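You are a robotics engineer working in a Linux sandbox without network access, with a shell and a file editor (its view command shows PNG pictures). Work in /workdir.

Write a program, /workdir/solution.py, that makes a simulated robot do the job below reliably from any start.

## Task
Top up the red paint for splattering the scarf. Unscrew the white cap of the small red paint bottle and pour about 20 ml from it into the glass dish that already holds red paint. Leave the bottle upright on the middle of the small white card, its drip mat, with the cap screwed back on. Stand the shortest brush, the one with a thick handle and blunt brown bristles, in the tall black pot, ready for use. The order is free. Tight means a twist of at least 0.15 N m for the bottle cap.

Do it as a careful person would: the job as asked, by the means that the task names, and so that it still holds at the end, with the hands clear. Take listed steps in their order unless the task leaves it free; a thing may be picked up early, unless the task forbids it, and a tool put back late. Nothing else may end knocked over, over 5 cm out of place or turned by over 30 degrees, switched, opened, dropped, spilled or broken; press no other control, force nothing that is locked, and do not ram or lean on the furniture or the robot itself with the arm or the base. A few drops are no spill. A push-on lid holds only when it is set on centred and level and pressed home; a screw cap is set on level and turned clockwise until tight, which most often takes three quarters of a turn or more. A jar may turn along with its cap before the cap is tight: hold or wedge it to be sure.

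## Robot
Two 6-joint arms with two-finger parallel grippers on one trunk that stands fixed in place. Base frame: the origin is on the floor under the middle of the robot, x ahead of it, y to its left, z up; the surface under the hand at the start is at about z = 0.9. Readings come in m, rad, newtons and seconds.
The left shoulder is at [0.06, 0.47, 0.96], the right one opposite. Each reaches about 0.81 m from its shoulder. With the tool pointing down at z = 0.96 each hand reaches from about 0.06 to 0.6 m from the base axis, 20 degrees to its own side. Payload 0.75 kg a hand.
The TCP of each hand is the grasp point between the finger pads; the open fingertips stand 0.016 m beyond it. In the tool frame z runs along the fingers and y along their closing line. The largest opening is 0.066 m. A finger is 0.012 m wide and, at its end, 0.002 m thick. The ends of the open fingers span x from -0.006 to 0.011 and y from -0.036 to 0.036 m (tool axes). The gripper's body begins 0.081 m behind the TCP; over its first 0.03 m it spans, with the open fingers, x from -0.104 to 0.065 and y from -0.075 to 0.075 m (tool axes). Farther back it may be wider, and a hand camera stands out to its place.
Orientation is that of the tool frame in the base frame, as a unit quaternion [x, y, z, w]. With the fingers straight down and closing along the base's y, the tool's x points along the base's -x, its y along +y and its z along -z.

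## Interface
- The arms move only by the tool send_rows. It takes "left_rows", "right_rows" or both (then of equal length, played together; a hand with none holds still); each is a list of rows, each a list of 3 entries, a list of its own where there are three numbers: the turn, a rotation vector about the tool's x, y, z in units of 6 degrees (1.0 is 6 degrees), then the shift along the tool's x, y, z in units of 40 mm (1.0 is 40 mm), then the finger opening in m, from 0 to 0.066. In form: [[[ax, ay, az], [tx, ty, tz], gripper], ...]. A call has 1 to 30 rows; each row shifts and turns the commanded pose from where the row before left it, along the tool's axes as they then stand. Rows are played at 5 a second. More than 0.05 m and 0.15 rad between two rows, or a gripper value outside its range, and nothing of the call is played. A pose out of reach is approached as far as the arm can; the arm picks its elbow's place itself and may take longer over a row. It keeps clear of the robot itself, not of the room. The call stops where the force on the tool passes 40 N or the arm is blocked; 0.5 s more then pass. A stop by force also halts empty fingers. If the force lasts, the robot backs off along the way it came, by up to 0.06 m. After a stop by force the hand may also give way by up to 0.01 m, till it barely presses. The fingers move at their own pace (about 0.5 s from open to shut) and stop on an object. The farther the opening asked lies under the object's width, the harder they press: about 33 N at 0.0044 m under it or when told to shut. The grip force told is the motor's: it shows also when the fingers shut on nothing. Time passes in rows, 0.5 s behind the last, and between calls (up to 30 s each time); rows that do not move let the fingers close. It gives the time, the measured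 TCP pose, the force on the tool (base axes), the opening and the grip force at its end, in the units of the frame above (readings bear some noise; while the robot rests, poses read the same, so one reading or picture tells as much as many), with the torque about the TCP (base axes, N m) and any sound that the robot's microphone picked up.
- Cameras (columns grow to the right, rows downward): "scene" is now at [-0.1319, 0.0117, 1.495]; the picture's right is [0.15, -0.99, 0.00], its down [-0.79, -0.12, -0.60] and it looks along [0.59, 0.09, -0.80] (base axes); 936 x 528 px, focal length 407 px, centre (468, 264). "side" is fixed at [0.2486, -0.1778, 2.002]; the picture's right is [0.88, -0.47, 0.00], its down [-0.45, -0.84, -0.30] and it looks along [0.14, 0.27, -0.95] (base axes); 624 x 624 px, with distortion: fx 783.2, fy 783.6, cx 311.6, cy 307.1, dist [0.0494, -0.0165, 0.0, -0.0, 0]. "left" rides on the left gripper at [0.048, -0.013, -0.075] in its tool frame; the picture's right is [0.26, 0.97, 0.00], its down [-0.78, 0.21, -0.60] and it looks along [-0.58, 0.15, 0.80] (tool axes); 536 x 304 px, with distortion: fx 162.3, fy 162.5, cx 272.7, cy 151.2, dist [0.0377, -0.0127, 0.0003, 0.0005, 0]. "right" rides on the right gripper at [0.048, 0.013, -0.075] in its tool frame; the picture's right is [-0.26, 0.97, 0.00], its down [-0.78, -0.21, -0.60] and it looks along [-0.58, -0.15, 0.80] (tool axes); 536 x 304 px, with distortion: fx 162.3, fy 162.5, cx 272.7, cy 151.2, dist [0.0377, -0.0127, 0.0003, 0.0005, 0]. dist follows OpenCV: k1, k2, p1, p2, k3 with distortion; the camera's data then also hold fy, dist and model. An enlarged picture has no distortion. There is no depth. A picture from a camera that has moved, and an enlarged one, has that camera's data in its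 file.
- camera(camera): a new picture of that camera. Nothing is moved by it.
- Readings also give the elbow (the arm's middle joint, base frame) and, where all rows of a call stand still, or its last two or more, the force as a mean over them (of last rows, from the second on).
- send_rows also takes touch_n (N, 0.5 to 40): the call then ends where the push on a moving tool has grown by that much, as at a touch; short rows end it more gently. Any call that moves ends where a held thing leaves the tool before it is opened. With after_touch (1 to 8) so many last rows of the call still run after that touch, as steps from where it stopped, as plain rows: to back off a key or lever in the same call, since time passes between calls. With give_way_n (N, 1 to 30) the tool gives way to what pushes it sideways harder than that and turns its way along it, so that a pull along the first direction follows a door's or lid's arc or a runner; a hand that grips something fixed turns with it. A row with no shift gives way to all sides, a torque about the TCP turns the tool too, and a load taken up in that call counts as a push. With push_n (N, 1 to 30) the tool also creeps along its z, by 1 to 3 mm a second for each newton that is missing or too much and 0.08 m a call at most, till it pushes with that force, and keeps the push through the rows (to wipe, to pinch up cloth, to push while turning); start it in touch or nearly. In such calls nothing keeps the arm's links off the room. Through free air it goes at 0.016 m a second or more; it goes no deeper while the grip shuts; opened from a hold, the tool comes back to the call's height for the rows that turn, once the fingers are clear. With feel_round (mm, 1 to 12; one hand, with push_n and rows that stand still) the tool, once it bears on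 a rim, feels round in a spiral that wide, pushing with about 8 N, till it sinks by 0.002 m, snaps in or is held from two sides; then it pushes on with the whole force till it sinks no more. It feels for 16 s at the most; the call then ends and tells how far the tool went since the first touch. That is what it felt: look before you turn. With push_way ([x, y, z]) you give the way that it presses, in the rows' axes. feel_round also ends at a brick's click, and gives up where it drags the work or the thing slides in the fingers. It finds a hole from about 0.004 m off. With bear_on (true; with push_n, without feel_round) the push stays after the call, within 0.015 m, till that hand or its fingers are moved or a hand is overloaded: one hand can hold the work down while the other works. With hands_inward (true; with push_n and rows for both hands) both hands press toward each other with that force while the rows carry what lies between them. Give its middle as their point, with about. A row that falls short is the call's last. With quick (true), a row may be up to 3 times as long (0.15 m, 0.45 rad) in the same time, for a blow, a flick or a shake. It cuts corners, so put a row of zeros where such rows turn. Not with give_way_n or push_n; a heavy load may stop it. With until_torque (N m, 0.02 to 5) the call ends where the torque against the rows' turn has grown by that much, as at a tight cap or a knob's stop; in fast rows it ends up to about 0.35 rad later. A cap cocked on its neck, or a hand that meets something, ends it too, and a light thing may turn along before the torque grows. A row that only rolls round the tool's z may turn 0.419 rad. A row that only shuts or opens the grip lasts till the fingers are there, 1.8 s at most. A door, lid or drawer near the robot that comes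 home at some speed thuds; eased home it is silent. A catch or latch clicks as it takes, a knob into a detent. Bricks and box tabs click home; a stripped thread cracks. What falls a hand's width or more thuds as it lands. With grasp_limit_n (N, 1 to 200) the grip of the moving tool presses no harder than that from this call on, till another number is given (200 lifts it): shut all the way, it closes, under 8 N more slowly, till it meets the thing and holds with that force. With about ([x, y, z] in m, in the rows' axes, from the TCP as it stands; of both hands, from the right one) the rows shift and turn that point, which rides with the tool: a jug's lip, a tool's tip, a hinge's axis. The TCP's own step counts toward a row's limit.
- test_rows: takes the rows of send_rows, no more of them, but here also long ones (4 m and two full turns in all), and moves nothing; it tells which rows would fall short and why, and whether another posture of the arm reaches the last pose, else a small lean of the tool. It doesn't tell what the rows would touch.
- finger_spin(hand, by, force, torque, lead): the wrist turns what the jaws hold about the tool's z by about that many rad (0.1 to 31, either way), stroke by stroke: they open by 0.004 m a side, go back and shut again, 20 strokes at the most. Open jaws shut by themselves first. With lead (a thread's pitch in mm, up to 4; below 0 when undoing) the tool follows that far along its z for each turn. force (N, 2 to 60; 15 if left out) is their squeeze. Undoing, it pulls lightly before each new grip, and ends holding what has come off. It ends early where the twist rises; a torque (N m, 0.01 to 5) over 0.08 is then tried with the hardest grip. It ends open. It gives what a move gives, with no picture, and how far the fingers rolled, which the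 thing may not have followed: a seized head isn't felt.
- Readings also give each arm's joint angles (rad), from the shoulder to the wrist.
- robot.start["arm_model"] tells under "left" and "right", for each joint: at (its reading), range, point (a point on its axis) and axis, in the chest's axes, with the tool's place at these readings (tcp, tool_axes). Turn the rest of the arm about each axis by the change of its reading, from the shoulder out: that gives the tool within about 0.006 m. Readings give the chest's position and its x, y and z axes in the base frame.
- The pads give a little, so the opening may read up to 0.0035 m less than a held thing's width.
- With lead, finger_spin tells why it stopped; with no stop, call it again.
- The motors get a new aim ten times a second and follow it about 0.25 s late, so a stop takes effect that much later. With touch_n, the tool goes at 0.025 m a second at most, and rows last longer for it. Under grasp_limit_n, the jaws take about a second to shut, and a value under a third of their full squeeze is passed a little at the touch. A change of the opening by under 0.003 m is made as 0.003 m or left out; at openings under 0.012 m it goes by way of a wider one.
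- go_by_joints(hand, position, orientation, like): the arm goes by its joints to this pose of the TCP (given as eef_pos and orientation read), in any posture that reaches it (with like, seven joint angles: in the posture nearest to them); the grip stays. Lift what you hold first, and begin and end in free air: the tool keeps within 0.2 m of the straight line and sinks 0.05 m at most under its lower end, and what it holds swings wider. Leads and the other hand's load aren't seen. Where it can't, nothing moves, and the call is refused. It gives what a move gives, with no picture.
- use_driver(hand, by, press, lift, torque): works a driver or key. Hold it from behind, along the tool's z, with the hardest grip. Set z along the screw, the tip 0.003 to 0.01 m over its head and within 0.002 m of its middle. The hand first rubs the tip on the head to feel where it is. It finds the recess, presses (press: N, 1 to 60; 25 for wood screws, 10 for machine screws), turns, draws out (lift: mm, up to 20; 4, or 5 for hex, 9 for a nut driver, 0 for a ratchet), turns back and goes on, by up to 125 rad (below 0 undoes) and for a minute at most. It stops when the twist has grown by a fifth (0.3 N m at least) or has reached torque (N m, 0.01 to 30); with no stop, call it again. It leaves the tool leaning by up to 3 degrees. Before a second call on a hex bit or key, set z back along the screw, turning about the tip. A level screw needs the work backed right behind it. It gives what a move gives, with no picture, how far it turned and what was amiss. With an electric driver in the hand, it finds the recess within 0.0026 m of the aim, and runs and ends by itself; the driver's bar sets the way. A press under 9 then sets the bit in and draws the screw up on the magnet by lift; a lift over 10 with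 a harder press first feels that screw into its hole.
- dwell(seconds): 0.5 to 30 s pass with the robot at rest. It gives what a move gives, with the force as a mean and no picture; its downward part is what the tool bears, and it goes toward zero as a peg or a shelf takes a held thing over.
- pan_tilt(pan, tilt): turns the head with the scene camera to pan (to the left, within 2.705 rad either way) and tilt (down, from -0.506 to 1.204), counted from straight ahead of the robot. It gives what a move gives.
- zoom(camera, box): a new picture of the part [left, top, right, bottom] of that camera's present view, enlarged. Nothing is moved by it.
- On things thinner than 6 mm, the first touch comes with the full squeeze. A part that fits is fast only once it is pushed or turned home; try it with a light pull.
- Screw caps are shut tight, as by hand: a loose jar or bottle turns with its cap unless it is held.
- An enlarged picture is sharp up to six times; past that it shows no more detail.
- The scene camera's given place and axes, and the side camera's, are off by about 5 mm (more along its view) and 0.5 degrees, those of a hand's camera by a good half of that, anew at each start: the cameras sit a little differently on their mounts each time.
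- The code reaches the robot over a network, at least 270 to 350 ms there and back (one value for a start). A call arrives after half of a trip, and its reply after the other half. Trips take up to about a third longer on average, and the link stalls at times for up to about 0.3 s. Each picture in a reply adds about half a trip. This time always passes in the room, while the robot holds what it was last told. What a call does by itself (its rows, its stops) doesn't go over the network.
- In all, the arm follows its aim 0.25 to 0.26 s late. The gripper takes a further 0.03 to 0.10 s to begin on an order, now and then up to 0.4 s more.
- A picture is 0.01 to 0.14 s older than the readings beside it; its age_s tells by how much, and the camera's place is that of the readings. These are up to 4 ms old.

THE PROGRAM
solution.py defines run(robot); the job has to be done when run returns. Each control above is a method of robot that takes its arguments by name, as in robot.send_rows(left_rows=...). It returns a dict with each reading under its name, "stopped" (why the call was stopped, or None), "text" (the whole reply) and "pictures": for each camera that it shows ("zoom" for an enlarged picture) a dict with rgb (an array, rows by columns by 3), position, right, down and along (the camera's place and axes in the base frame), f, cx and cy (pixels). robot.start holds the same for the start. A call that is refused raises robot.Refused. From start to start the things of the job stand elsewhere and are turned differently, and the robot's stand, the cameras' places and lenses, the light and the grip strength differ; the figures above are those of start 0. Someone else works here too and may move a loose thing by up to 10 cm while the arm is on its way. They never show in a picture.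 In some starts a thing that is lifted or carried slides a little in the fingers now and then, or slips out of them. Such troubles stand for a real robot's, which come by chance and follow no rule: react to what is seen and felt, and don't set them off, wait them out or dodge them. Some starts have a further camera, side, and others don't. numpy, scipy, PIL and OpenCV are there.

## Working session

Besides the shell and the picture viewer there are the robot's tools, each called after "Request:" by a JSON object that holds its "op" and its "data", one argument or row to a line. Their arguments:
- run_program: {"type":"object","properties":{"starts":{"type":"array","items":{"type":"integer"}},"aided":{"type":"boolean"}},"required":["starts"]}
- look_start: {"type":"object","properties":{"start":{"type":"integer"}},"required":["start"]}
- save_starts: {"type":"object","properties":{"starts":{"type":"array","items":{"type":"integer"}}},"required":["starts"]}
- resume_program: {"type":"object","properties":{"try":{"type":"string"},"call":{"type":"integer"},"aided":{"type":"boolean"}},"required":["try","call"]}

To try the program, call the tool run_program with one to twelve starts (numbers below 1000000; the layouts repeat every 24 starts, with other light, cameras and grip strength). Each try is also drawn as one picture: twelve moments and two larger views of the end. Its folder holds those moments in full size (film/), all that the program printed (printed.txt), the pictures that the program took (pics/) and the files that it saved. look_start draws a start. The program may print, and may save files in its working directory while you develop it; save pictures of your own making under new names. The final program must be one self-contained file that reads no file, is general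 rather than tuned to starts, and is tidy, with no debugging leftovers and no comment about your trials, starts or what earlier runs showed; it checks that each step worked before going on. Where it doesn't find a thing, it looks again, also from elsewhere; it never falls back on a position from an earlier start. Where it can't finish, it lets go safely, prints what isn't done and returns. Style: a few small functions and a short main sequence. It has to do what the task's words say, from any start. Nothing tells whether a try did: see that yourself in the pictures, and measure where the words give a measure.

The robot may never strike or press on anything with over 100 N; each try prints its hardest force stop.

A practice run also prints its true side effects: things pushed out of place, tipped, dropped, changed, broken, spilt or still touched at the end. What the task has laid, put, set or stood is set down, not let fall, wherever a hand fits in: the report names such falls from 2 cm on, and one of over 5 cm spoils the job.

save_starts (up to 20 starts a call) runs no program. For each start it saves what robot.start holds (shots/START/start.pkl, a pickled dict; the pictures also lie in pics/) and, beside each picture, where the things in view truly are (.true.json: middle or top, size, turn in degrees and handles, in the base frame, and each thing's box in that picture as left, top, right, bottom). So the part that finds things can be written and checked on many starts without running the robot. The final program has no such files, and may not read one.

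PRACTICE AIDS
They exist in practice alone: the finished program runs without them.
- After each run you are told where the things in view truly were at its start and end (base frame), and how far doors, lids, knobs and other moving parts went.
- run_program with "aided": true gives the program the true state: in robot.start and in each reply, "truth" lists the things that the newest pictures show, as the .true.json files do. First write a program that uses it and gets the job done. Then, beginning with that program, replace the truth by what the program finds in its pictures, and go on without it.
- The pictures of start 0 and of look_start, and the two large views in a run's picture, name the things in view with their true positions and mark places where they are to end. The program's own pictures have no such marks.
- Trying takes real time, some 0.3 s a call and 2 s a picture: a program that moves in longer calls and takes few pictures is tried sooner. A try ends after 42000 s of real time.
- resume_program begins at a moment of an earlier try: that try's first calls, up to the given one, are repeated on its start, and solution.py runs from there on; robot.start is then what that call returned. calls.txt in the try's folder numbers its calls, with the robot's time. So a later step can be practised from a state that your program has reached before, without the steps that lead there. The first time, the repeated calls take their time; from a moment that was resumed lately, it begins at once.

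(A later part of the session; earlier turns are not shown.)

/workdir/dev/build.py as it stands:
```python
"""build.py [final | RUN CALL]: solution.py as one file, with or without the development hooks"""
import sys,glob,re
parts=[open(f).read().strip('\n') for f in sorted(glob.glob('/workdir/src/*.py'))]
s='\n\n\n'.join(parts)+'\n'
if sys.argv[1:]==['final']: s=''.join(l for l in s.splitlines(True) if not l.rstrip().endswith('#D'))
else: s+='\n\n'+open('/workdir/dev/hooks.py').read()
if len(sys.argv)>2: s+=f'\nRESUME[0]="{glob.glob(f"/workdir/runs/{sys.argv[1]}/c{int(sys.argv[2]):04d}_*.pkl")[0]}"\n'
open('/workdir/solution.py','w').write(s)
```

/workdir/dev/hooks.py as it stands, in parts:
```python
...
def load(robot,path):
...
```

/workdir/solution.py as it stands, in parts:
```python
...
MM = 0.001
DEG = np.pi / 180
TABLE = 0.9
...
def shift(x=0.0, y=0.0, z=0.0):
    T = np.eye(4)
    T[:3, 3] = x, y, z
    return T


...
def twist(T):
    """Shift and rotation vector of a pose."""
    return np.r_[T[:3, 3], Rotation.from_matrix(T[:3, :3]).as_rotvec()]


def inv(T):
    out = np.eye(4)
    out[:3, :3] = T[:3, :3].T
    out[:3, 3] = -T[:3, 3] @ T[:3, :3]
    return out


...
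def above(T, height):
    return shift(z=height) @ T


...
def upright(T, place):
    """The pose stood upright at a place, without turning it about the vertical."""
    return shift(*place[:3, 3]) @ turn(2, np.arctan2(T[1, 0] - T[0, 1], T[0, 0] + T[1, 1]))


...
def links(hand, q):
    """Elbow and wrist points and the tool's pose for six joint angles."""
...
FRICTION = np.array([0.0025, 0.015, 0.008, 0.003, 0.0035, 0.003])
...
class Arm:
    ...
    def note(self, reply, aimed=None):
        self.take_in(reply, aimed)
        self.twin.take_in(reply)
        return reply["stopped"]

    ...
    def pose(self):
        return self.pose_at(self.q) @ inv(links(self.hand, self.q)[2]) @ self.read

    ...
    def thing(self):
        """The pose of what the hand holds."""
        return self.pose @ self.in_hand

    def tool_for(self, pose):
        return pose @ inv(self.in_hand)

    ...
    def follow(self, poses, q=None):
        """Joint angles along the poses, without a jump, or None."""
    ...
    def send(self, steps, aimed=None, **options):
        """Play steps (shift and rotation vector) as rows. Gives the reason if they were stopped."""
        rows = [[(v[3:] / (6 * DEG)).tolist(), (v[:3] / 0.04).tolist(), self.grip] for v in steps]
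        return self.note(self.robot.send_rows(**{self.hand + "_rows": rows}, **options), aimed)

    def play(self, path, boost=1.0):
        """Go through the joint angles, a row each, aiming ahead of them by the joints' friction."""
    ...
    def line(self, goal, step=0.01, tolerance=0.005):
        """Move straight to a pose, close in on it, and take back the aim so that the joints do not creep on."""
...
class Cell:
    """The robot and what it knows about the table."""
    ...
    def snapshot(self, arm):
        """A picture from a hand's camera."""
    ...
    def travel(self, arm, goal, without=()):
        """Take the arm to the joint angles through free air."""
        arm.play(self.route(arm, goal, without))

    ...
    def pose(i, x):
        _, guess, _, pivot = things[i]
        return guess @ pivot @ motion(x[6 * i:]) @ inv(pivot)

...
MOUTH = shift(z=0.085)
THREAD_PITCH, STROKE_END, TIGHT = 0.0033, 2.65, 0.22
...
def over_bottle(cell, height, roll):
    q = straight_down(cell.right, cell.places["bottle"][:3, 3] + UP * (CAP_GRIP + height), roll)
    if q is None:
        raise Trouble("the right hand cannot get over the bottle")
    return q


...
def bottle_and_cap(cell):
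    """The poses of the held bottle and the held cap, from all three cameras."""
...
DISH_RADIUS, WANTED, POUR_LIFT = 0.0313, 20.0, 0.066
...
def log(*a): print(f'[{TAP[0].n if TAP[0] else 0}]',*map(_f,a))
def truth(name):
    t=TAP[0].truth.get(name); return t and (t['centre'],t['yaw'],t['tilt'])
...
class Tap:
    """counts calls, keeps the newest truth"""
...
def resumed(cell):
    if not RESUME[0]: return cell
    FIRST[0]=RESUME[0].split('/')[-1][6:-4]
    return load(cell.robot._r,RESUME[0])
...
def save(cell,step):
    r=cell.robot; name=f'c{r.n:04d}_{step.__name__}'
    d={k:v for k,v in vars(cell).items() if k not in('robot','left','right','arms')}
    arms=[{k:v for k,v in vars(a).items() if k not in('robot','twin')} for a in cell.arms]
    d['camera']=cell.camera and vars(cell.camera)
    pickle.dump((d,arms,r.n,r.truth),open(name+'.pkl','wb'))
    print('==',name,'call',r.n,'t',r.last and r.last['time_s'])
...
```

View /workdir/dev/m.png

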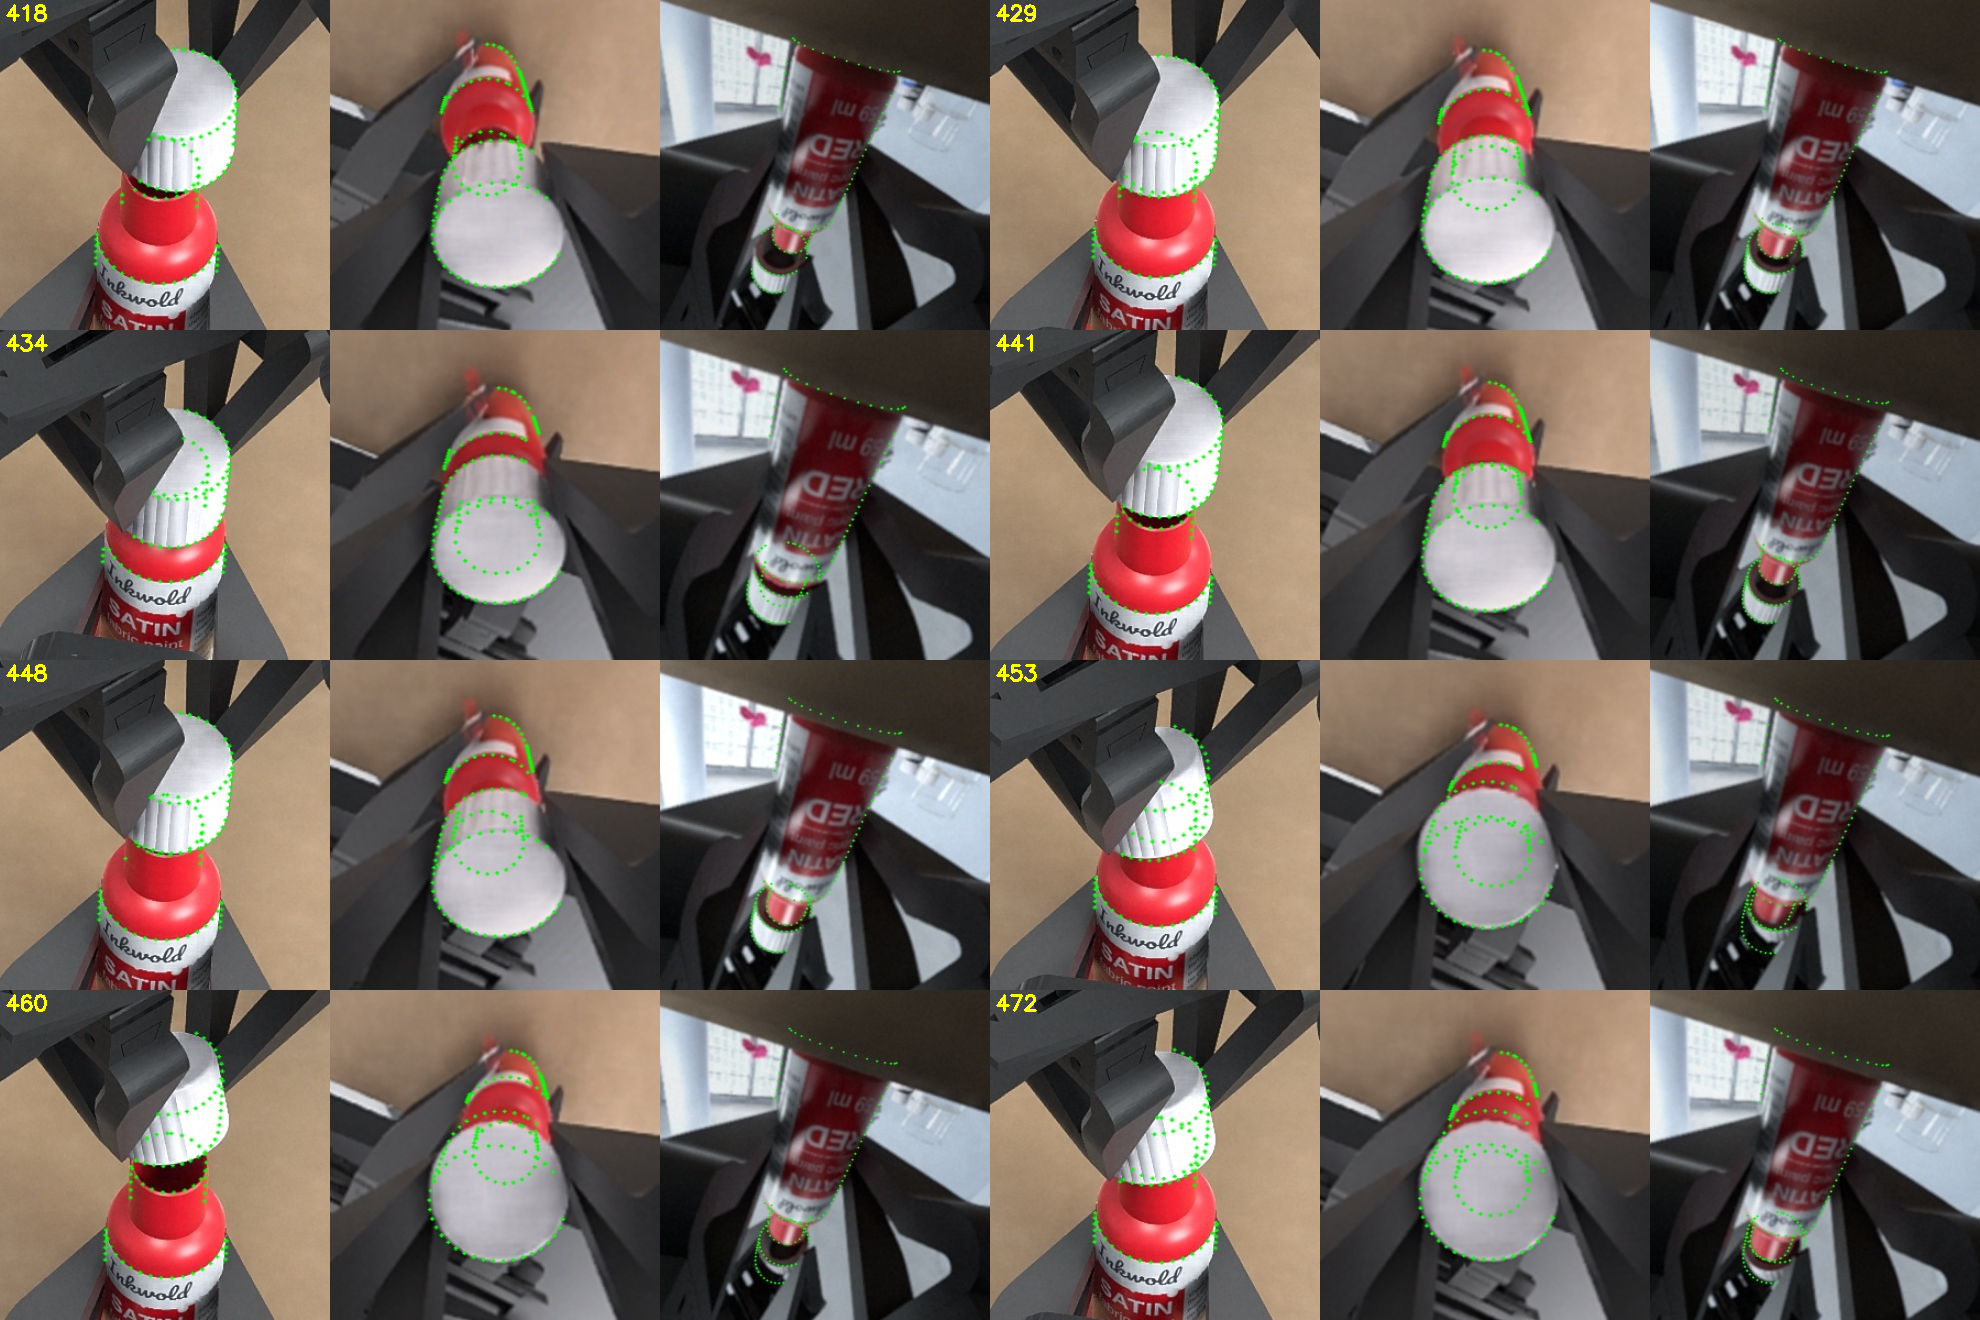

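```bash
cd /workdir; cat > dev/x1.py <<'EOF'

def sink(self, goal, step=0.0015, n=30):
    stalls = 0
    for _ in range(n):
        height = (self.pose - goal)[2, 3]
        if height < 0.5 * MM or stalls >= 3: break
        self.play(self.follow([above(goal, max(height - step, 0))]))
        went = height - (self.pose - goal)[2, 3]
        stalls = stalls + 1 if went < 0.35 * step else 0
        log('sink', self.hand, (self.pose - goal)[:3, 3] / MM, went / MM, twist(inv(goal) @ self.pose)[3:] / DEG, np.array(self.robot.last[self.hand + '_ft_force']), self.lag / FRICTION)
    self.send([twist(inv(links(self.hand, self.q + self.lag)[2]) @ links(self.hand, self.q)[2])], self.q)
    log('rest', (self.pose - goal)[:3, 3] / MM, np.array(self.robot.last[self.hand + '_ft_force']))

def run(robot):
    robot = Tap(robot); cell = resumed(Cell(robot)); left, right = cell.arms
    arm = left
    arm.line(above(cell.hold, POUR_LIFT), 0.015, 0.01)
    T = arm.tool_for(upright(arm.thing, cell.places["bottle"]))
    arm.line(above(T, 0.012), tolerance=2 * MM)
    sink(arm, above(T, -0.008), 0.002)
    cell.snapshot(left); log(truth('paint bottle'), left.thing[:3,3])
    cell.places["bottle"] = upright(arm.thing, shift(*arm.thing[:2, 3], TABLE))
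    right.line(above(right.pose, left.thing[2, 3] + 0.045 - right.thing[2, 3]), tolerance=0.01)
    cell.travel(right, over_bottle(cell, 0.045, -STROKE_END), ["bottle"])
    bottle = left.thing
    right.line(right.tool_for(above(upright(right.thing, bottle), 0.03)), 0.007, MM)
    for off in [(0,0),(0,0),(1.5,0),(0,-2),(-2.5,0)]:
        bottle, cap = (upright(T, T @ MOUTH) @ inv(MOUTH) for T in bottle_and_cap(cell))
        right.in_hand = inv(right.pose) @ cap
        log('offset', off, right.pose[:3,0])
        start, l0 = right.pose, left.pose
        sink(right, shift(*np.array(off)*MM) @ right.tool_for(above(upright(right.thing, bottle), 0.011)))
        bottle_and_cap(cell)
        log(truth('bottle cap'), truth('paint bottle'), (left.pose-l0)[:3,3]/MM)
        right.line(above(right.pose, start[2,3]-right.pose[2,3]), 0.003, 0.004)
        log('lifted', (left.pose-l0)[:3,3]/MM)
EOF
python dev/build.py 025_start3 383; cat dev/x1.py >> solution.py
```

```text
(no output)
```

Request:
{"op": "resume_program", "data": {
  "try": "025_start3",
  "call": 383,
  "aided": true
}}

```text
start 3: the program ran to its end; ended at 956 s after 154 calls; force stops 0; side effects: red bottle is still touched; red bottle/cap is still touched; picture: runs/027_start3/film.png
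truly, at the start (base frame, m): paint bottle middle [0.501, 0.1, 0.948], turned -90.0 degrees; red paint dish middle [0.508, 0.249, 0.918], turned 75.0 degrees; blank gift card middle [0.425, 0.11, 0.9], turned 0.0 degrees; stencil brush middle [0.385, -0.101, 0.907], turned 84.0 degrees; brush pot middle [0.485, -0.062, 0.962], turned 82.0 degrees; test sheet middle [0.66, 0.46, 0.9], its own corners [[0.56, 0.612, 0.9], [0.55, 0.315, 0.9], [0.76, 0.308, 0.9], [0.77, 0.605, 0.902]], 100% lying open
truly, at the end (base frame, m): paint bottle middle [0.276, -0.03, 0.958], turned -113.0 degrees; red paint dish middle [0.508, 0.249, 0.918], turned 75.0 degrees; blank gift card middle [0.425, 0.11, 0.9], turned 0.0 degrees; stencil brush middle [0.501, -0.06, 0.98], turned 12.0 degrees; brush pot middle [0.485, -0.062, 0.962], turned 82.0 degrees; bottle cap middle [0.273, -0.032, 1.043], turned -15.0 degrees; yellow paint dish middle [0.631, -0.062, 0.918], turned 70.0 degrees; black paint dish middle [0.712, -0.075, 0.918], turned 30.0 degrees
 0.009 -0.011  1.   ] [ 0.    -0.005  1.   ] 0.9108
[507] [[0.278 -0.032 1.019] -15 1] [[0.277 -0.03 0.959] -113 1] [0.096 0.207 0.296]
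[509] line right [-0.7 -2.3  5.5]
[509] lifted [0.098 0.208 0.396]
[514] pair [0.7358 0.8963] [-0.4 -4.6 44. ] [0.027 0.004 1.   ] [-0.003 -0.009  1.   ] 0.9118
[514] offset [-2.5 0] [ 0.79   0.613 -0.026]
[515] sink right [ 1.  -1.3 29.4] 3.594 [-0.135 -0.26  -0.013] [-11.5 -21.8  -9.2] [ 1.     0.926 -1.    -0.293  1.     1.   ]
[516] sink right [ 0.1  1.6 26.2] 3.228 [0.001 0.072 0.286] [11.3 21.6  9.7] [ 0.517 -1.     1.     0.065  0.63  -0.632]
[517] sink right [-0.   1.7 24.4] 1.814 [-0.005  0.073  0.263] [11.7 22.3 10.1] [-0.123 -1.     1.     0.427 -1.    -1.   ]
[518] sink right [-0.6  0.2 20.6] 3.763 [-0.152 -0.212  0.348] [12.9 25.   9.7] [-0.697 -1.     0.723  0.77  -0.247 -1.   ]
[519] sink right [-0.8 -0.2 17.8] 2.809 [-0.097 -0.091 -0.231] [12.4 25.1  8.2] [-1.    -0.874  0.107  1.     0.331  0.149]
[520] sink right [-0.7 -0.1 16.5] 1.345 [ 0.224  0.022 -0.133] [ 5.  10.6  1.7] [-1.    -0.707  0.443  0.65  -0.327  1.   ]
[521] sink right [ 0.1  0.2 14.6] 1.872 [0.044 0.226 0.311] [4.5 7.9 3.1] [-1.     0.187 -0.036  0.914  0.998 -0.285]
[522] sink right [-0.9 -0.8 12.1] 2.491 [-0.174 -0.231 -0.179] [ 7.4 15.7  8.7] [-1.     0.304  0.328  0.556  0.907  0.004]
[523] sink right [ 0.1 -1.   9.3] 2.814 [ 0.076 -0.266 -0.003] [ 7.  15.1  7.2] [-0.283  0.313  0.567 -0.548 -0.504  1.   ]
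[524] sink right [0.6 0.2 5.3] 3.933 [ 0.112 -0.001  0.273] [11.5 21.2 12.8] [ 0.943  0.259 -0.062 -1.     1.    -0.12 ]
[525] sink right [ 0.3 -0.1  5.1] 0.2433 [0.023 0.226 0.137] [13.2 21.6 11.4] [ 0.882 -0.05   0.558 -0.712  0.678 -1.   ]
[526] sink right [ 0.3 -0.3  4.5] 0.5874 [ 0.13   0.246 -0.129] [-0.4 -0.2  0.7] [ 0.799  1.    -1.    -0.424  1.     0.117]
[527] sink right [ 0.1 -0.6  4.4] 0.09943 [-0.013  0.316 -0.128] [-2.1 -5.8 -1.9] [ 0.716  1.    -1.     0.53   1.     1.   ]
[528] sink right [-0.4 -0.9  4.6] -0.1872 [-0.042  0.078  0.247] [ -5.8 -11.6  -4. ] [ 0.633  1.    -1.     1.     1.    -0.565]
[529] sink right [-0.8 -1.2  4.9] -0.2942 [-0.005 -0.033  0.15 ] [ -7.9 -16.6  -6. ] [ 0.551  1.    -1.     1.     0.223 -1.   ]
[530] rest [-1.6 -1.8  5.4] [-1.5 -1.8  0.2]
[535] pair [0.6276 0.9084] [-3.8 -2.1 17.3] [0.01  0.003 1.   ] [ 0.    -0.002  1.   ] 0.9099
[535] [[0.273 -0.032 1.017] -15 1] [[0.276 -0.03 0.958] -113 2] [-0.538  0.263 -0.895]
[537] line right [-0.4 -0.5 -1.6]
[537] lifted [-0.233  0.18  -0.901]
```

```bash
cd /workdir; cat runs/027_start3/printed.txt | cut -c1-200
```

```text
[386] line left [-4.2 -1.3 -0.7]
[392] line left [-0.077 -0.315 -0.184]
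[393] sink left [-0.  -0.5 20.1] -0.3229 [-0.039 -0.195 -0.169] [-0.2 -8.6 -1.3] [ 0.082  0.034  1.    -1.     0.732  1.   ]
[394] sink left [ 0.2  0.4 19. ] 1.164 [-0.036 -0.148 -0.339] [ 0.1 -9.1 -1.1] [ 0.164  0.022  0.895 -0.602  1.    -0.196]
[395] sink left [ 0.   0.4 18.7] 0.2611 [ 0.118 -0.302 -0.162] [-0.7 -4.9  2.5] [ 0.246  0.813  0.414  1.     1.    -1.   ]
[396] sink left [-0.  -0.1 18.3] 0.4399 [ 0.036 -0.056 -0.268] [-0.8 15.4  3.7] [ 0.328  1.    -0.856  1.     1.    -1.   ]
[397] sink left [-0.1 -0.8 18.7] -0.3971 [-0.033 -0.142 -0.34 ] [-0.3  8.1  4.3] [ 0.409  1.    -0.209  1.     1.    -0.527]
[398] rest [-0.1 -0.8 18.6] [0.5 1.2 0.1]
[400] [[0.277 -0.03 0.959] -113 1] [ 0.276 -0.038  0.911]
[402] line right [-1.4  0.3  0.2]
[413] line right [-0.9 -0.7  3.1]
[418] pair [0.6814 0.9071] [-2.4 -1.5 34.4] [ 0.022 -0.009  1.   ] [-0.006 -0.004  1.   ] 0.9109
[418] offset [0 0] [ 0.79   0.613 -0.03 ]
[419] sink right [-1.7 -1.5 24. ] -0.565 [-0.036  0.121  0.005] [ -7.3 -15.8  -6.2] [-1.     1.    -1.     1.     1.     0.088]
[420] sink right [-0.3  0.9 23.8] 0.2147 [0.149 0.301 0.24 ] [-12.2 -22.5 -11.7] [-1.     1.    -0.708  1.     1.    -1.   ]
[421] sink right [ 0.1 -0.4 20.4] 3.345 [-0.018 -0.258  0.22 ] [3.1 7.2 6.2] [-0.697  0.751  0.909  0.668  0.826 -1.   ]
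[422] sink right [ 0.1 -0.4 19.5] 0.8984 [-0.103 -0.417 -0.149] [10.3 20.8  9.2] [-0.394 -1.     1.     0.305 -1.     0.699]
[423] sink right [ 0.5  0.2 13.3] 6.182 [ 0.107 -0.352 -0.266] [12.7 26.   9.1] [ 0.708 -1.    -0.062 -1.     1.     1.   ]
[424] sink right [ 0.7  0.  10.4] 2.908 [ 0.24  -0.038  0.17 ] [14.2 24.7  8.5] [ 1.    -1.     0.749 -1.     0.137  1.   ]
[425] sink right [0.4 0.6 9.5] 0.9815 [0.2   0.08  0.142] [13.4 23.3  8.5] [ 1.    -1.     1.    -1.    -0.848  0.854]
[426] sink right [-0.2 -0.1  7. ] 2.418 [-0.274  0.05   0.115] [13.9 24.1  9. ] [ 0.503 -0.967  0.426 -0.032  0.153  0.691]
[427] sink right [-0.4 -0.3  4.4] 2.613 [-0.099  0.227  0.061] [13.  23.9  7.2] [-0.177 -0.785  0.095  1.     0.842  0.486]
[428] sink right [-0.6 -0.3 -1.5] 5.909 [-0.025  0.02   0.076] [10.9 19.5  7.7] [-0.774  0.24  -1.     0.627  1.     0.237]
[429] rest [-0.8 -0.5 -1.9] [5.1 9.4 2.1]
[434] pair [0.5947 0.8643] [-0.3 -1.   8.6] [0.017 0.013 1.   ] [-0.006  0.003  1.   ] 0.9111
[434] [[0.276 -0.031 1.009] -15 1] [[0.276 -0.03 0.959] -113 1] [-0.386 -0.222  0.111]
[437] line right [-0.6  1.1  1.3]
[437] lifted [-1.2 -0.1 -0.1]
[442] pair [0.7714 0.8493] [-1.3  0.5 35.6] [ 0.026 -0.001  1.   ] [-0.  0.  1.] 0.9113
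[442] offset [0 0] [ 0.789  0.614 -0.033]
[443] sink right [-0.5  0.3 24.5] 0.0996 [ 0.002 -0.001 -0.   ] [ 8.5 16.8  9.1] [-1.    -0.755  1.     0.964 -1.     0.089]
[444] sink right [-0.4  0.2 22. ] 2.547 [ 0.289 -0.146  0.097] [11.6 20.   9.3] [-0.362 -1.     0.692 -0.646 -0.053  0.175]
[445] sink right [ 0.8 -0.4 18.8] 3.184 [-0.226 -0.083  0.175] [12.2 21.8  9.3] [ 0.681 -1.     0.837  0.361 -0.22   0.204]
[446] sink right [-0.6  1.  15.5] 3.307 [-0.089 -0.137  0.007] [14.1 23.4  8.8] [-0.186 -1.     1.     1.    -0.175 -0.505]
[447] sink right [-1.   0.5 14.2] 1.318 [ 0.163 -0.164  0.086] [12.9 25.4  7.9] [-1.    -1.     1.     0.675 -1.    -1.   ]
[448] sink right [ 0.1 -0.2 12.7] 1.457 [ 0.15  -0.186 -0.05 ] [12.1 24.2  9.4] [-0.362 -1.     1.     0.346 -1.    -0.809]
[449] sink right [-0.1 -0.8 10.7] 1.981 [ 0.155 -0.186  0.012] [12.2 24.3  8.7] [ 0.681 -0.956  0.421  0.013 -0.523 -0.65 ]
[450] sink right [-0.3 -1.3  7.3] 3.395 [ 0.118 -0.068  0.055] [13.6 24.3  8.4] [ 1.    -0.631 -0.84  -0.998  1.    -0.533]
[451] sink right [0.2 0.2 6.5] 0.7919 [0.211 0.344 0.031] [3.4 3.9 4.3] [ 0.838  1.    -1.    -1.     1.    -0.488]
[452] sink right [ 0.2 -0.1  6.4] 0.17 [0.107 0.301 0.028] [ -5.9 -12.4  -5.7] [ 0.676  1.    -1.    -0.68   1.    -0.459]
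[453] sink right [ 0.2 -0.3  6.4] -0.007657 [-0.006  0.26  -0.067] [0.4 1.1 3.2] [ 0.514  1.    -0.843 -0.027  1.    -0.434]
[454] sink right [-0.3 -0.2  6.2] 0.2335 [ 0.033  0.156 -0.07 ] [2.4 1.4 4.3] [ 0.352  1.    -0.479  0.118  1.    -0.409]
[455] rest [-0.6 -0.4  6. ] [-0.7 -2.2 -0.1]
[460] pair [0.6888 0.903] [-2.1  0.1 18.5] [ 0.017 -0.009  1.   ] [-0.002 -0.004  1.   ] 0.9099
[460] [[0.276 -0.03 1.018] -15 1] [[0.276 -0.03 0.959] -113 1] [ 0.816 -0.203  0.011]
[462] line right [-1.5 -1.8 -1. ]
[462] lifted [ 0.918 -0.196  0.109]
[467] pair [0.734 0.8797] [-3.6 -1.7 35.5] [ 0.022 -0.002  1.   ] [0.005 0.001 1.   ] 0.9108
[467] offset [1.5 0] [ 0.787  0.615 -0.04 ]
[468] sink right [-0.1  0.3 22.7] 1.818 [0.107 0.018 0.129] [-12.9 -23.2 -10.5] [-1.     1.    -1.    -0.082  1.    -1.   ]
[469] sink right [ 0.3 -0.4 19.5] 3.273 [-0.205 -0.465  0.129] [3.4 7.5 8. ] [-0.781  0.524  1.    -0.838 -0.675 -1.   ]
[470] sink right [ 1.4 -0.6 15.2] 4.282 [-0.216 -0.489  0.067] [10.6 20.3  7.4] [ 1.    -1.     1.    -1.    -1.    -0.234]
[471] sink right [ 0.3  0.4 10.9] 4.287 [-0.053 -0.286 -0.036] [14.5 24.6  8.5] [ 1.    -1.     0.769 -1.    -0.447  1.   ]
[472] sink right [ 0.1 -0.1  8.3] 2.584 [-0.058 -0.279  0.052] [14.5 25.3  8.4] [ 1. -1.  1. -1. -1.  1.]
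[473] sink right [-0.4 -0.5  8.5] -0.1473 [-0.028 -0.018  0.017] [14.8 25.   7.6] [ 0.419 -0.959  1.    -0.474 -1.     1.   ]
[474] sink right [0.3 0.2 7.8] 0.6113 [-0.038  0.351  0.107] [12.2 22.6  7.9] [-0.483 -0.782  0.681  1.     0.581 -0.176]
[475] sink right [-1.6 -1.1  5.9] 1.924 [ 0.081 -0.341  0.106] [-4.5 -8.8 -6.7] [-0.381  0.8   -0.212 -0.142  1.    -1.   ]
[476] sink right [-0.8 -0.3  6. ] -0.09883 [ 0.218 -0.05   0.091] [ -9.  -15.4  -6.1] [-0.162  1.    -0.165 -1.    -1.    -1.   ]
[477] sink right [0.7 1.2 6.1] -0.1103 [ 0.127  0.517 -0.187] [-2.6 -5.5  1. ] [ 0.058  1.    -0.041 -0.48   1.     0.765]
[478] sink right [0.4 1.1 6.1] 0.01239 [ 0.164  0.413 -0.185] [-2.6 -4.6 -1.1] [ 0.277  1.     0.029 -0.213  1.     1.   ]
[479] rest [0.4 0.9 6.1] [ 6.2 13.8  6.9]
[484] pair [0.6193 0.8973] [ 2.3  0.6 16.9] [ 0.011 -0.004  1.   ] [-0.    -0.001  1.   ] 0.9105
[484] [[0.279 -0.03 1.017] -15 1] [[0.276 -0.03 0.959] -113 1] [-0.113 -0.014 -0.007]
[486] line right [-1.2 -3.   2.3]
[486] lifted [-0.013 -0.008 -0.009]
[491] pair [0.6651 0.8873] [ 0.2 -1.7 38.7] [ 0.022 -0.006  1.   ] [ 0.001 -0.005  1.   ] 0.9108
[491] offset [0 -2] [ 0.787  0.616 -0.032]
[492] sink right [ 0.8  1.  27.5] 0.08147 [ 0.065  0.145 -0.151] [ 9.5 16.7  9.4] [ 1.    -0.927  1.     0.431 -1.     1.   ]
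[493] sink right [-0.3  0.5 22.9] 4.6 [ 0.11  -0.293  0.302] [11.8 20.9  9.7] [ 0.893 -1.     0.693 -0.388  0.564 -0.232]
[494] sink right [ 0.1  0.6 16.4] 6.57 [-0.407 -0.229  0.206] [13.9 25.4  8.7] [ 0.785 -1.     0.336 -0.178  1.    -1.   ]
[495] sink right [-0.8  0.5 12.9] 3.488 [-0.13  -0.377 -0.113] [13.3 24.8  8.2] [-0.122 -1.     1.     0.915 -1.    -0.816]
[496] sink right [-0.9  0.6 10.8] 2.13 [-0.102 -0.107  0.081] [13.  25.   8.6] [-1. -1.  1.  1. -1. -1.]
[497] sink right [-1.2 -0.3  9.6] 1.154 [ 0.151 -0.158 -0.107] [11.5 25.   8.1] [-1.    -0.914  0.828  0.048 -1.    -0.937]
[498] sink right [ 0.6 -0.9  7.7] 1.878 [0.035 0.165 0.084] [12.5 24.1  8.6] [ 0.093 -0.654 -0.361 -1.     1.    -0.231]
[499] sink right [-0.7 -0.3  7.6] 0.1338 [-0.117  0.251 -0.013] [ -8.1 -14.7  -7.1] [-0.029  1.    -1.     0.375  1.     0.049]
[500] sink right [-0.9  0.4  8.4] -0.7671 [ 0.179  0.104 -0.142] [-12.4 -21.6 -10.1] [-1.     1.    -0.269  0.708  0.016 -0.293]
[501] sink right [0.6 0.1 8.1] 0.2874 [ 0.216 -0.012  0.115] [2.5 5.4 8.4] [ 0.093  1.     1.    -0.249 -0.195 -0.28 ]
[502] rest [ 0.7 -0.3  7.7] [-0.3  0.  -1. ]
[507] pair [0.6717 0.9242] [ 0.8 -1.7 18.7] [ 0.009 -0.011  1.   ] [ 0.    -0.005  1.   ] 0.9108
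[507] [[0.278 -0.032 1.019] -15 1] [[0.277 -0.03 0.959] -113 1] [0.096 0.207 0.296]
[509] line right [-0.7 -2.3  5.5]
[509] lifted [0.098 0.208 0.396]
[514] pair [0.7358 0.8963] [-0.4 -4.6 44. ] [0.027 0.004 1.   ] [-0.003 -0.009  1.   ] 0.9118
[514] offset [-2.5 0] [ 0.79   0.613 -0.026]
[515] sink right [ 1.  -1.3 29.4] 3.594 [-0.135 -0.26  -0.013] [-11.5 -21.8  -9.2] [ 1.     0.926 -1.    -0.293  1.     1.   ]
[516] sink right [ 0.1  1.6 26.2] 3.228 [0.001 0.072 0.286] [11.3 21.6  9.7] [ 0.517 -1.     1.     0.065  0.63  -0.632]
[517] sink right [-0.   1.7 24.4] 1.814 [-0.005  0.073  0.263] [11.7 22.3 10.1] [-0.123 -1.     1.     0.427 -1.    -1.   ]
[518] sink right [-0.6  0.2 20.6] 3.763 [-0.152 -0.212  0.348] [12.9 25.   9.7] [-0.697 -1.     0.723  0.77  -0.247 -1.   ]
[519] sink right [-0.8 -0.2 17.8] 2.809 [-0.097 -0.091 -0.231] [12.4 25.1  8.2] [-1.    -0.874  0.107  1.     0.331  0.149]
[520] sink right [-0.7 -0.1 16.5] 1.345 [ 0.224  0.022 -0.133] [ 5.  10.6  1.7] [-1.    -0.707  0.443  0.65  -0.327  1.   ]
[521] sink right [ 0.1  0.2 14.6] 1.872 [0.044 0.226 0.311] [4.5 7.9 3.1] [-1.     0.187 -0.036  0.914  0.998 -0.285]
[522] sink right [-0.9 -0.8 12.1] 2.491 [-0.174 -0.231 -0.179] [ 7.4 15.7  8.7] [-1.     0.304  0.328  0.556  0.907  0.004]
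[523] sink right [ 0.1 -1.   9.3] 2.814 [ 0.076 -0.266 -0.003] [ 7.  15.1  7.2] [-0.283  0.313  0.567 -0.548 -0.504  1.   ]
[524] sink right [0.6 0.2 5.3] 3.933 [ 0.112 -0.001  0.273] [11.5 21.2 12.8] [ 0.943  0.259 -0.062 -1.     1.    -0.12 ]
[525] sink right [ 0.3 -0.1  5.1] 0.2433 [0.023 0.226 0.137] [13.2 21.6 11.4] [ 0.882 -0.05   0.558 -0.712  0.678 -1.   ]
[526] sink right [ 0.3 -0.3  4.5] 0.5874 [ 0.13   0.246 -0.129] [-0.4 -0.2  0.7] [ 0.799  1.    -1.    -0.424  1.     0.117]
[527] sink right [ 0.1 -0.6  4.4] 0.09943 [-0.013  0.316 -0.128] [-2.1 -5.8 -1.9] [ 0.716  1.    -1.     0.53   1.     1.   ]
[528] sink right [-0.4 -0.9  4.6] -0.1872 [-0.042  0.078  0.247] [ -5.8 -11.6  -4. ] [ 0.633  1.    -1.     1.     1.    -0.565]
[529] sink right [-0.8 -1.2  4.9] -0.2942 [-0.005 -0.033  0.15 ] [ -7.9 -16.6  -6. ] [ 0.551  1.    -1.     1.     0.223 -1.   ]
[530] rest [-1.6 -1.8  5.4] [-1.5 -1.8  0.2]
[535] pair [0.6276 0.9084] [-3.8 -2.1 17.3] [0.01  0.003 1.   ] [ 0.    -0.002  1.   ] 0.9099
[535] [[0.273 -0.032 1.017] -15 1] [[0.276 -0.03 0.958] -113 2] [-0.538  0.263 -0.895]
[537] line right [-0.4 -0.5 -1.6]
[537] lifted [-0.233  0.18  -0.901]
```

```bash
cd /workdir; cat > dev/x2.py <<'EOF'

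def run(robot):
    robot = Tap(robot); cell = resumed(Cell(robot)); left, right = cell.arms
    left.line(above(cell.hold, 0.03), 0.015, 0.01)
    right.line(above(right.pose, 0.12), tolerance=0.01)
    cell.travel(right, over_bottle(cell, 0.1, -STROKE_END), ["bottle"])
    aims = [a.q + a.lag for a in cell.arms]; base = [a.copy() for a in aims]; out = []
    amp = FRICTION + 0.007
    wave = [0.2*i for i in [1,2,3,4,5,5,5,4,3,2,1,0,-1,-2,-3,-4,-5,-5,-5,-4,-3,-2,-1,0,1,2,3,4,5,0,0,-5,0,5,-5,5,0,4,-4,4,-4,0]]
    for w in wave:
        rows = {}
        for k, a in enumerate(cell.arms):
            new = base[k] + w * amp
            v = twist(inv(links(a.hand, aims[k])[2]) @ links(a.hand, new)[2]); aims[k] = new
            rows[a.hand + '_rows'] = [[(v[3:] / (6 * DEG)).tolist(), (v[:3] / 0.04).tolist(), 0.0]]
        r = robot.send_rows(**rows); left.note(r)
        out.append([w * amp, left.q - base[0], right.q - base[1]])
    np.save('hyst.npy', np.array(out))
EOF
python dev/build.py 025_start3 383; cat dev/x2.py >> solution.py
```

```text
(no output)
```

Request:
{"op": "resume_program", "data": {
  "try": "025_start3",
  "call": 383,
  "aided": true
}}

```text
start 3: the program ran to its end; ended at 849 s after 49 calls; force stops 0; side effects: red bottle is still touched; red bottle/cap is still touched; picture: runs/028_start3/film.png
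truly, at the start (base frame, m): paint bottle middle [0.501, 0.1, 0.948], turned -90.0 degrees; red paint dish middle [0.508, 0.249, 0.918], turned 75.0 degrees; blank gift card middle [0.425, 0.11, 0.9], turned 0.0 degrees; stencil brush middle [0.385, -0.101, 0.907], turned 84.0 degrees; brush pot middle [0.485, -0.062, 0.962], turned 82.0 degrees; test sheet middle [0.66, 0.46, 0.9], its own corners [[0.56, 0.612, 0.9], [0.55, 0.315, 0.9], [0.76, 0.308, 0.9], [0.77, 0.605, 0.902]], 100% lying open
truly, at the end (base frame, m): paint bottle middle [0.273, -0.032, 0.975], turned -112.0 degrees; red paint dish middle [0.508, 0.249, 0.918], turned 75.0 degrees; blank gift card middle [0.425, 0.11, 0.9], turned 0.0 degrees; stencil brush middle [0.501, -0.06, 0.98], turned 12.0 degrees; brush pot middle [0.485, -0.062, 0.962], turned 82.0 degrees; bottle cap middle [0.272, -0.026, 1.077], turned -15.0 degrees; yellow paint dish middle [0.631, -0.062, 0.918], turned 70.0 degrees; black paint dish middle [0.712, -0.075, 0.918], turned 30.0 degrees
[386] line left [-2.  -0.5  0.1]
[388] line right [-1.8 -0.6  1.8]
```

```bash
cd /workdir; python -c "
import numpy as np
np.set_printoptions(precision=0,suppress=True,linewidth=200)
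d=np.load('runs/028_start3/hyst.npy')*1000
for r in d: print(' | '.join(' '.join(f'{v:4.0f}' for v in r[:,j]) for j in range(6)))
"
```

```text
   2    2    4 |    4    3    8 |    3   -6   -2 |    2   -1   -1 |    2   -2    3 |    2   -1    0
   4    2    4 |    9    3    8 |    6   -6   -4 |    4    1    1 |    4    2    3 |    4    2    2
   6    2   10 |   13    9   11 |    9   -4    3 |    6    1    1 |    6    2    3 |    6    4    5
   8    3   12 |   18    9   16 |   12    5    3 |    8    1    1 |    8    3    7 |    8    6    7
  10    7   14 |   22   16   27 |   15    5    3 |   10    3    6 |   10    3   14 |   10    9    9
  10    7   14 |   22   16   27 |   15    8    3 |   10    3    8 |   10    5   14 |   10    9    9
  10    7   14 |   22   16   27 |   15    8    3 |   10    3    8 |   10    5   14 |   10    9    9
   8    7   14 |   18   16   27 |   12    8    3 |    8    3    8 |    8    9   16 |    8    6    9
   6    7   14 |   13   17   27 |    9    8    1 |    6    3    4 |    6    9   14 |    6    6    9
   4    5   12 |    9   17   27 |    6    8    1 |    4    3    4 |    4    9    9 |    4    6    9
   2    5   12 |    4   16   27 |    3    8   -1 |    2   -4   -3 |    2    9    9 |    2    6    7
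   0    3   10 |    0   16   27 |    0    6   -2 |    0   -3   -6 |    0    2    3 |    0    2    5
  -2    0    6 |   -4   16   27 |   -3    1  -11 |   -2   -3   -8 |   -2    2    3 |   -2   -6    4
  -4   -2    4 |   -9   16   25 |   -6    1   -9 |   -4   -9   -8 |   -4    2   -2 |   -4   -3    2
  -6   -2    0 |  -13   14   22 |   -9   -4  -11 |   -6   -9   -8 |   -6   -4   -5 |   -6   -3    0
  -8   -4   -2 |  -18   12   11 |  -12   -8   -9 |   -8   -9   -8 |   -8   -5  -12 |   -8   -8  -10
 -10   -5   -2 |  -22    9    9 |  -15  -15  -18 |  -10   -9  -11 |  -10  -11   -7 |  -10   -8  -10
 -10   -5   -2 |  -22    9    9 |  -15  -16  -22 |  -10   -9  -11 |  -10  -12   -5 |  -10  -10  -10
 -10   -5   -2 |  -22    9    9 |  -15  -16  -22 |  -10   -9  -11 |  -10  -12   -5 |  -10  -10  -10
  -8   -5   -2 |  -18    9    9 |  -12  -18  -13 |   -8   -9  -11 |   -8  -12  -11 |   -8  -10  -10
  -6   -5   -0 |  -13    7    9 |   -9  -18  -15 |   -6   -9  -13 |   -6  -12   -5 |   -6   -8  -10
  -4   -5   -0 |   -9    7    9 |   -6  -11  -15 |   -4   -9  -11 |   -4   -5    0 |   -4   -1  -10
  -2   -4    2 |   -4    7    9 |   -3  -11  -15 |   -2   -3  -10 |   -2   -5    2 |   -2    1   -7
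   0   -2    2 |    0    7    9 |    0   -9   -9 |    0   -4   -3 |    0   -5    0 |    0    2   -5
   2    0    6 |    4    7    9 |    3   -8   -8 |    2   -4   -1 |    2   -4    3 |    2    2   -3
   4    2    8 |    9    7   13 |    6   -4   -8 |    4   -3   -1 |    4   -2   10 |    4    4    0
   6    2   14 |   13    7   20 |    9   -1   -6 |    6   -3   -1 |    6    0   14 |    6    6    4
   8    3   14 |   18   10   22 |   12    3   -4 |    8   -1    1 |    8    2   16 |    8   11    4
  10    7   14 |   22   16   22 |   15    5   13 |   10    1    4 |   10    3    7 |   10   11    5
   0    3   10 |    0   16   20 |    0    5   -9 |    0   -4   -3 |    0    3    9 |    0    6    5
   0    2   10 |    0   16   20 |    0    5  -11 |    0   -6   -3 |    0    3    9 |    0    6    5
 -10   -7   -0 |  -22    9   20 |  -15  -13  -30 |  -10   -9  -10 |  -10   -7    0 |  -10   -8   -9
   0   -5    6 |    0    7   20 |    0  -13  -34 |    0   -8   -4 |    0   -7   12 |    0   -3    2
  10    5   18 |   22   12   25 |   15    5   -9 |   10    3    1 |   10    3   16 |   10   11    7
 -10   -4    0 |  -22    9   22 |  -15   -9  -20 |  -10   -8   -6 |  -10   -9    2 |  -10   -6   -3
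  10    7   18 |   22   14   27 |   15    5  -11 |   10    4    6 |   10    0   12 |   10    8   11
   0    5   14 |    0   16   29 |    0    6  -30 |    0   -3   -1 |    0    3   17 |    0    9    9
   8    3   14 |   18   16   30 |   12    6  -22 |    8    3    3 |    8    3   19 |    8    9   11
  -8   -4    4 |  -18   12   29 |  -12    1  -27 |   -8  -13   -4 |   -8   -5    9 |   -8    4   -3
   8    3   14 |   18   12   30 |   12    3  -18 |    8    3    1 |    8    2   16 |    8    8   11
  -8   -5   -0 |  -18   12   27 |  -12   -2  -22 |   -8   -8   -6 |   -8   -2    2 |   -8   -3   -7
   0   -4    6 |    0   10   29 |    0   -4  -23 |    0   -4   -6 |    0   -4    7 |    0   -1    0
```

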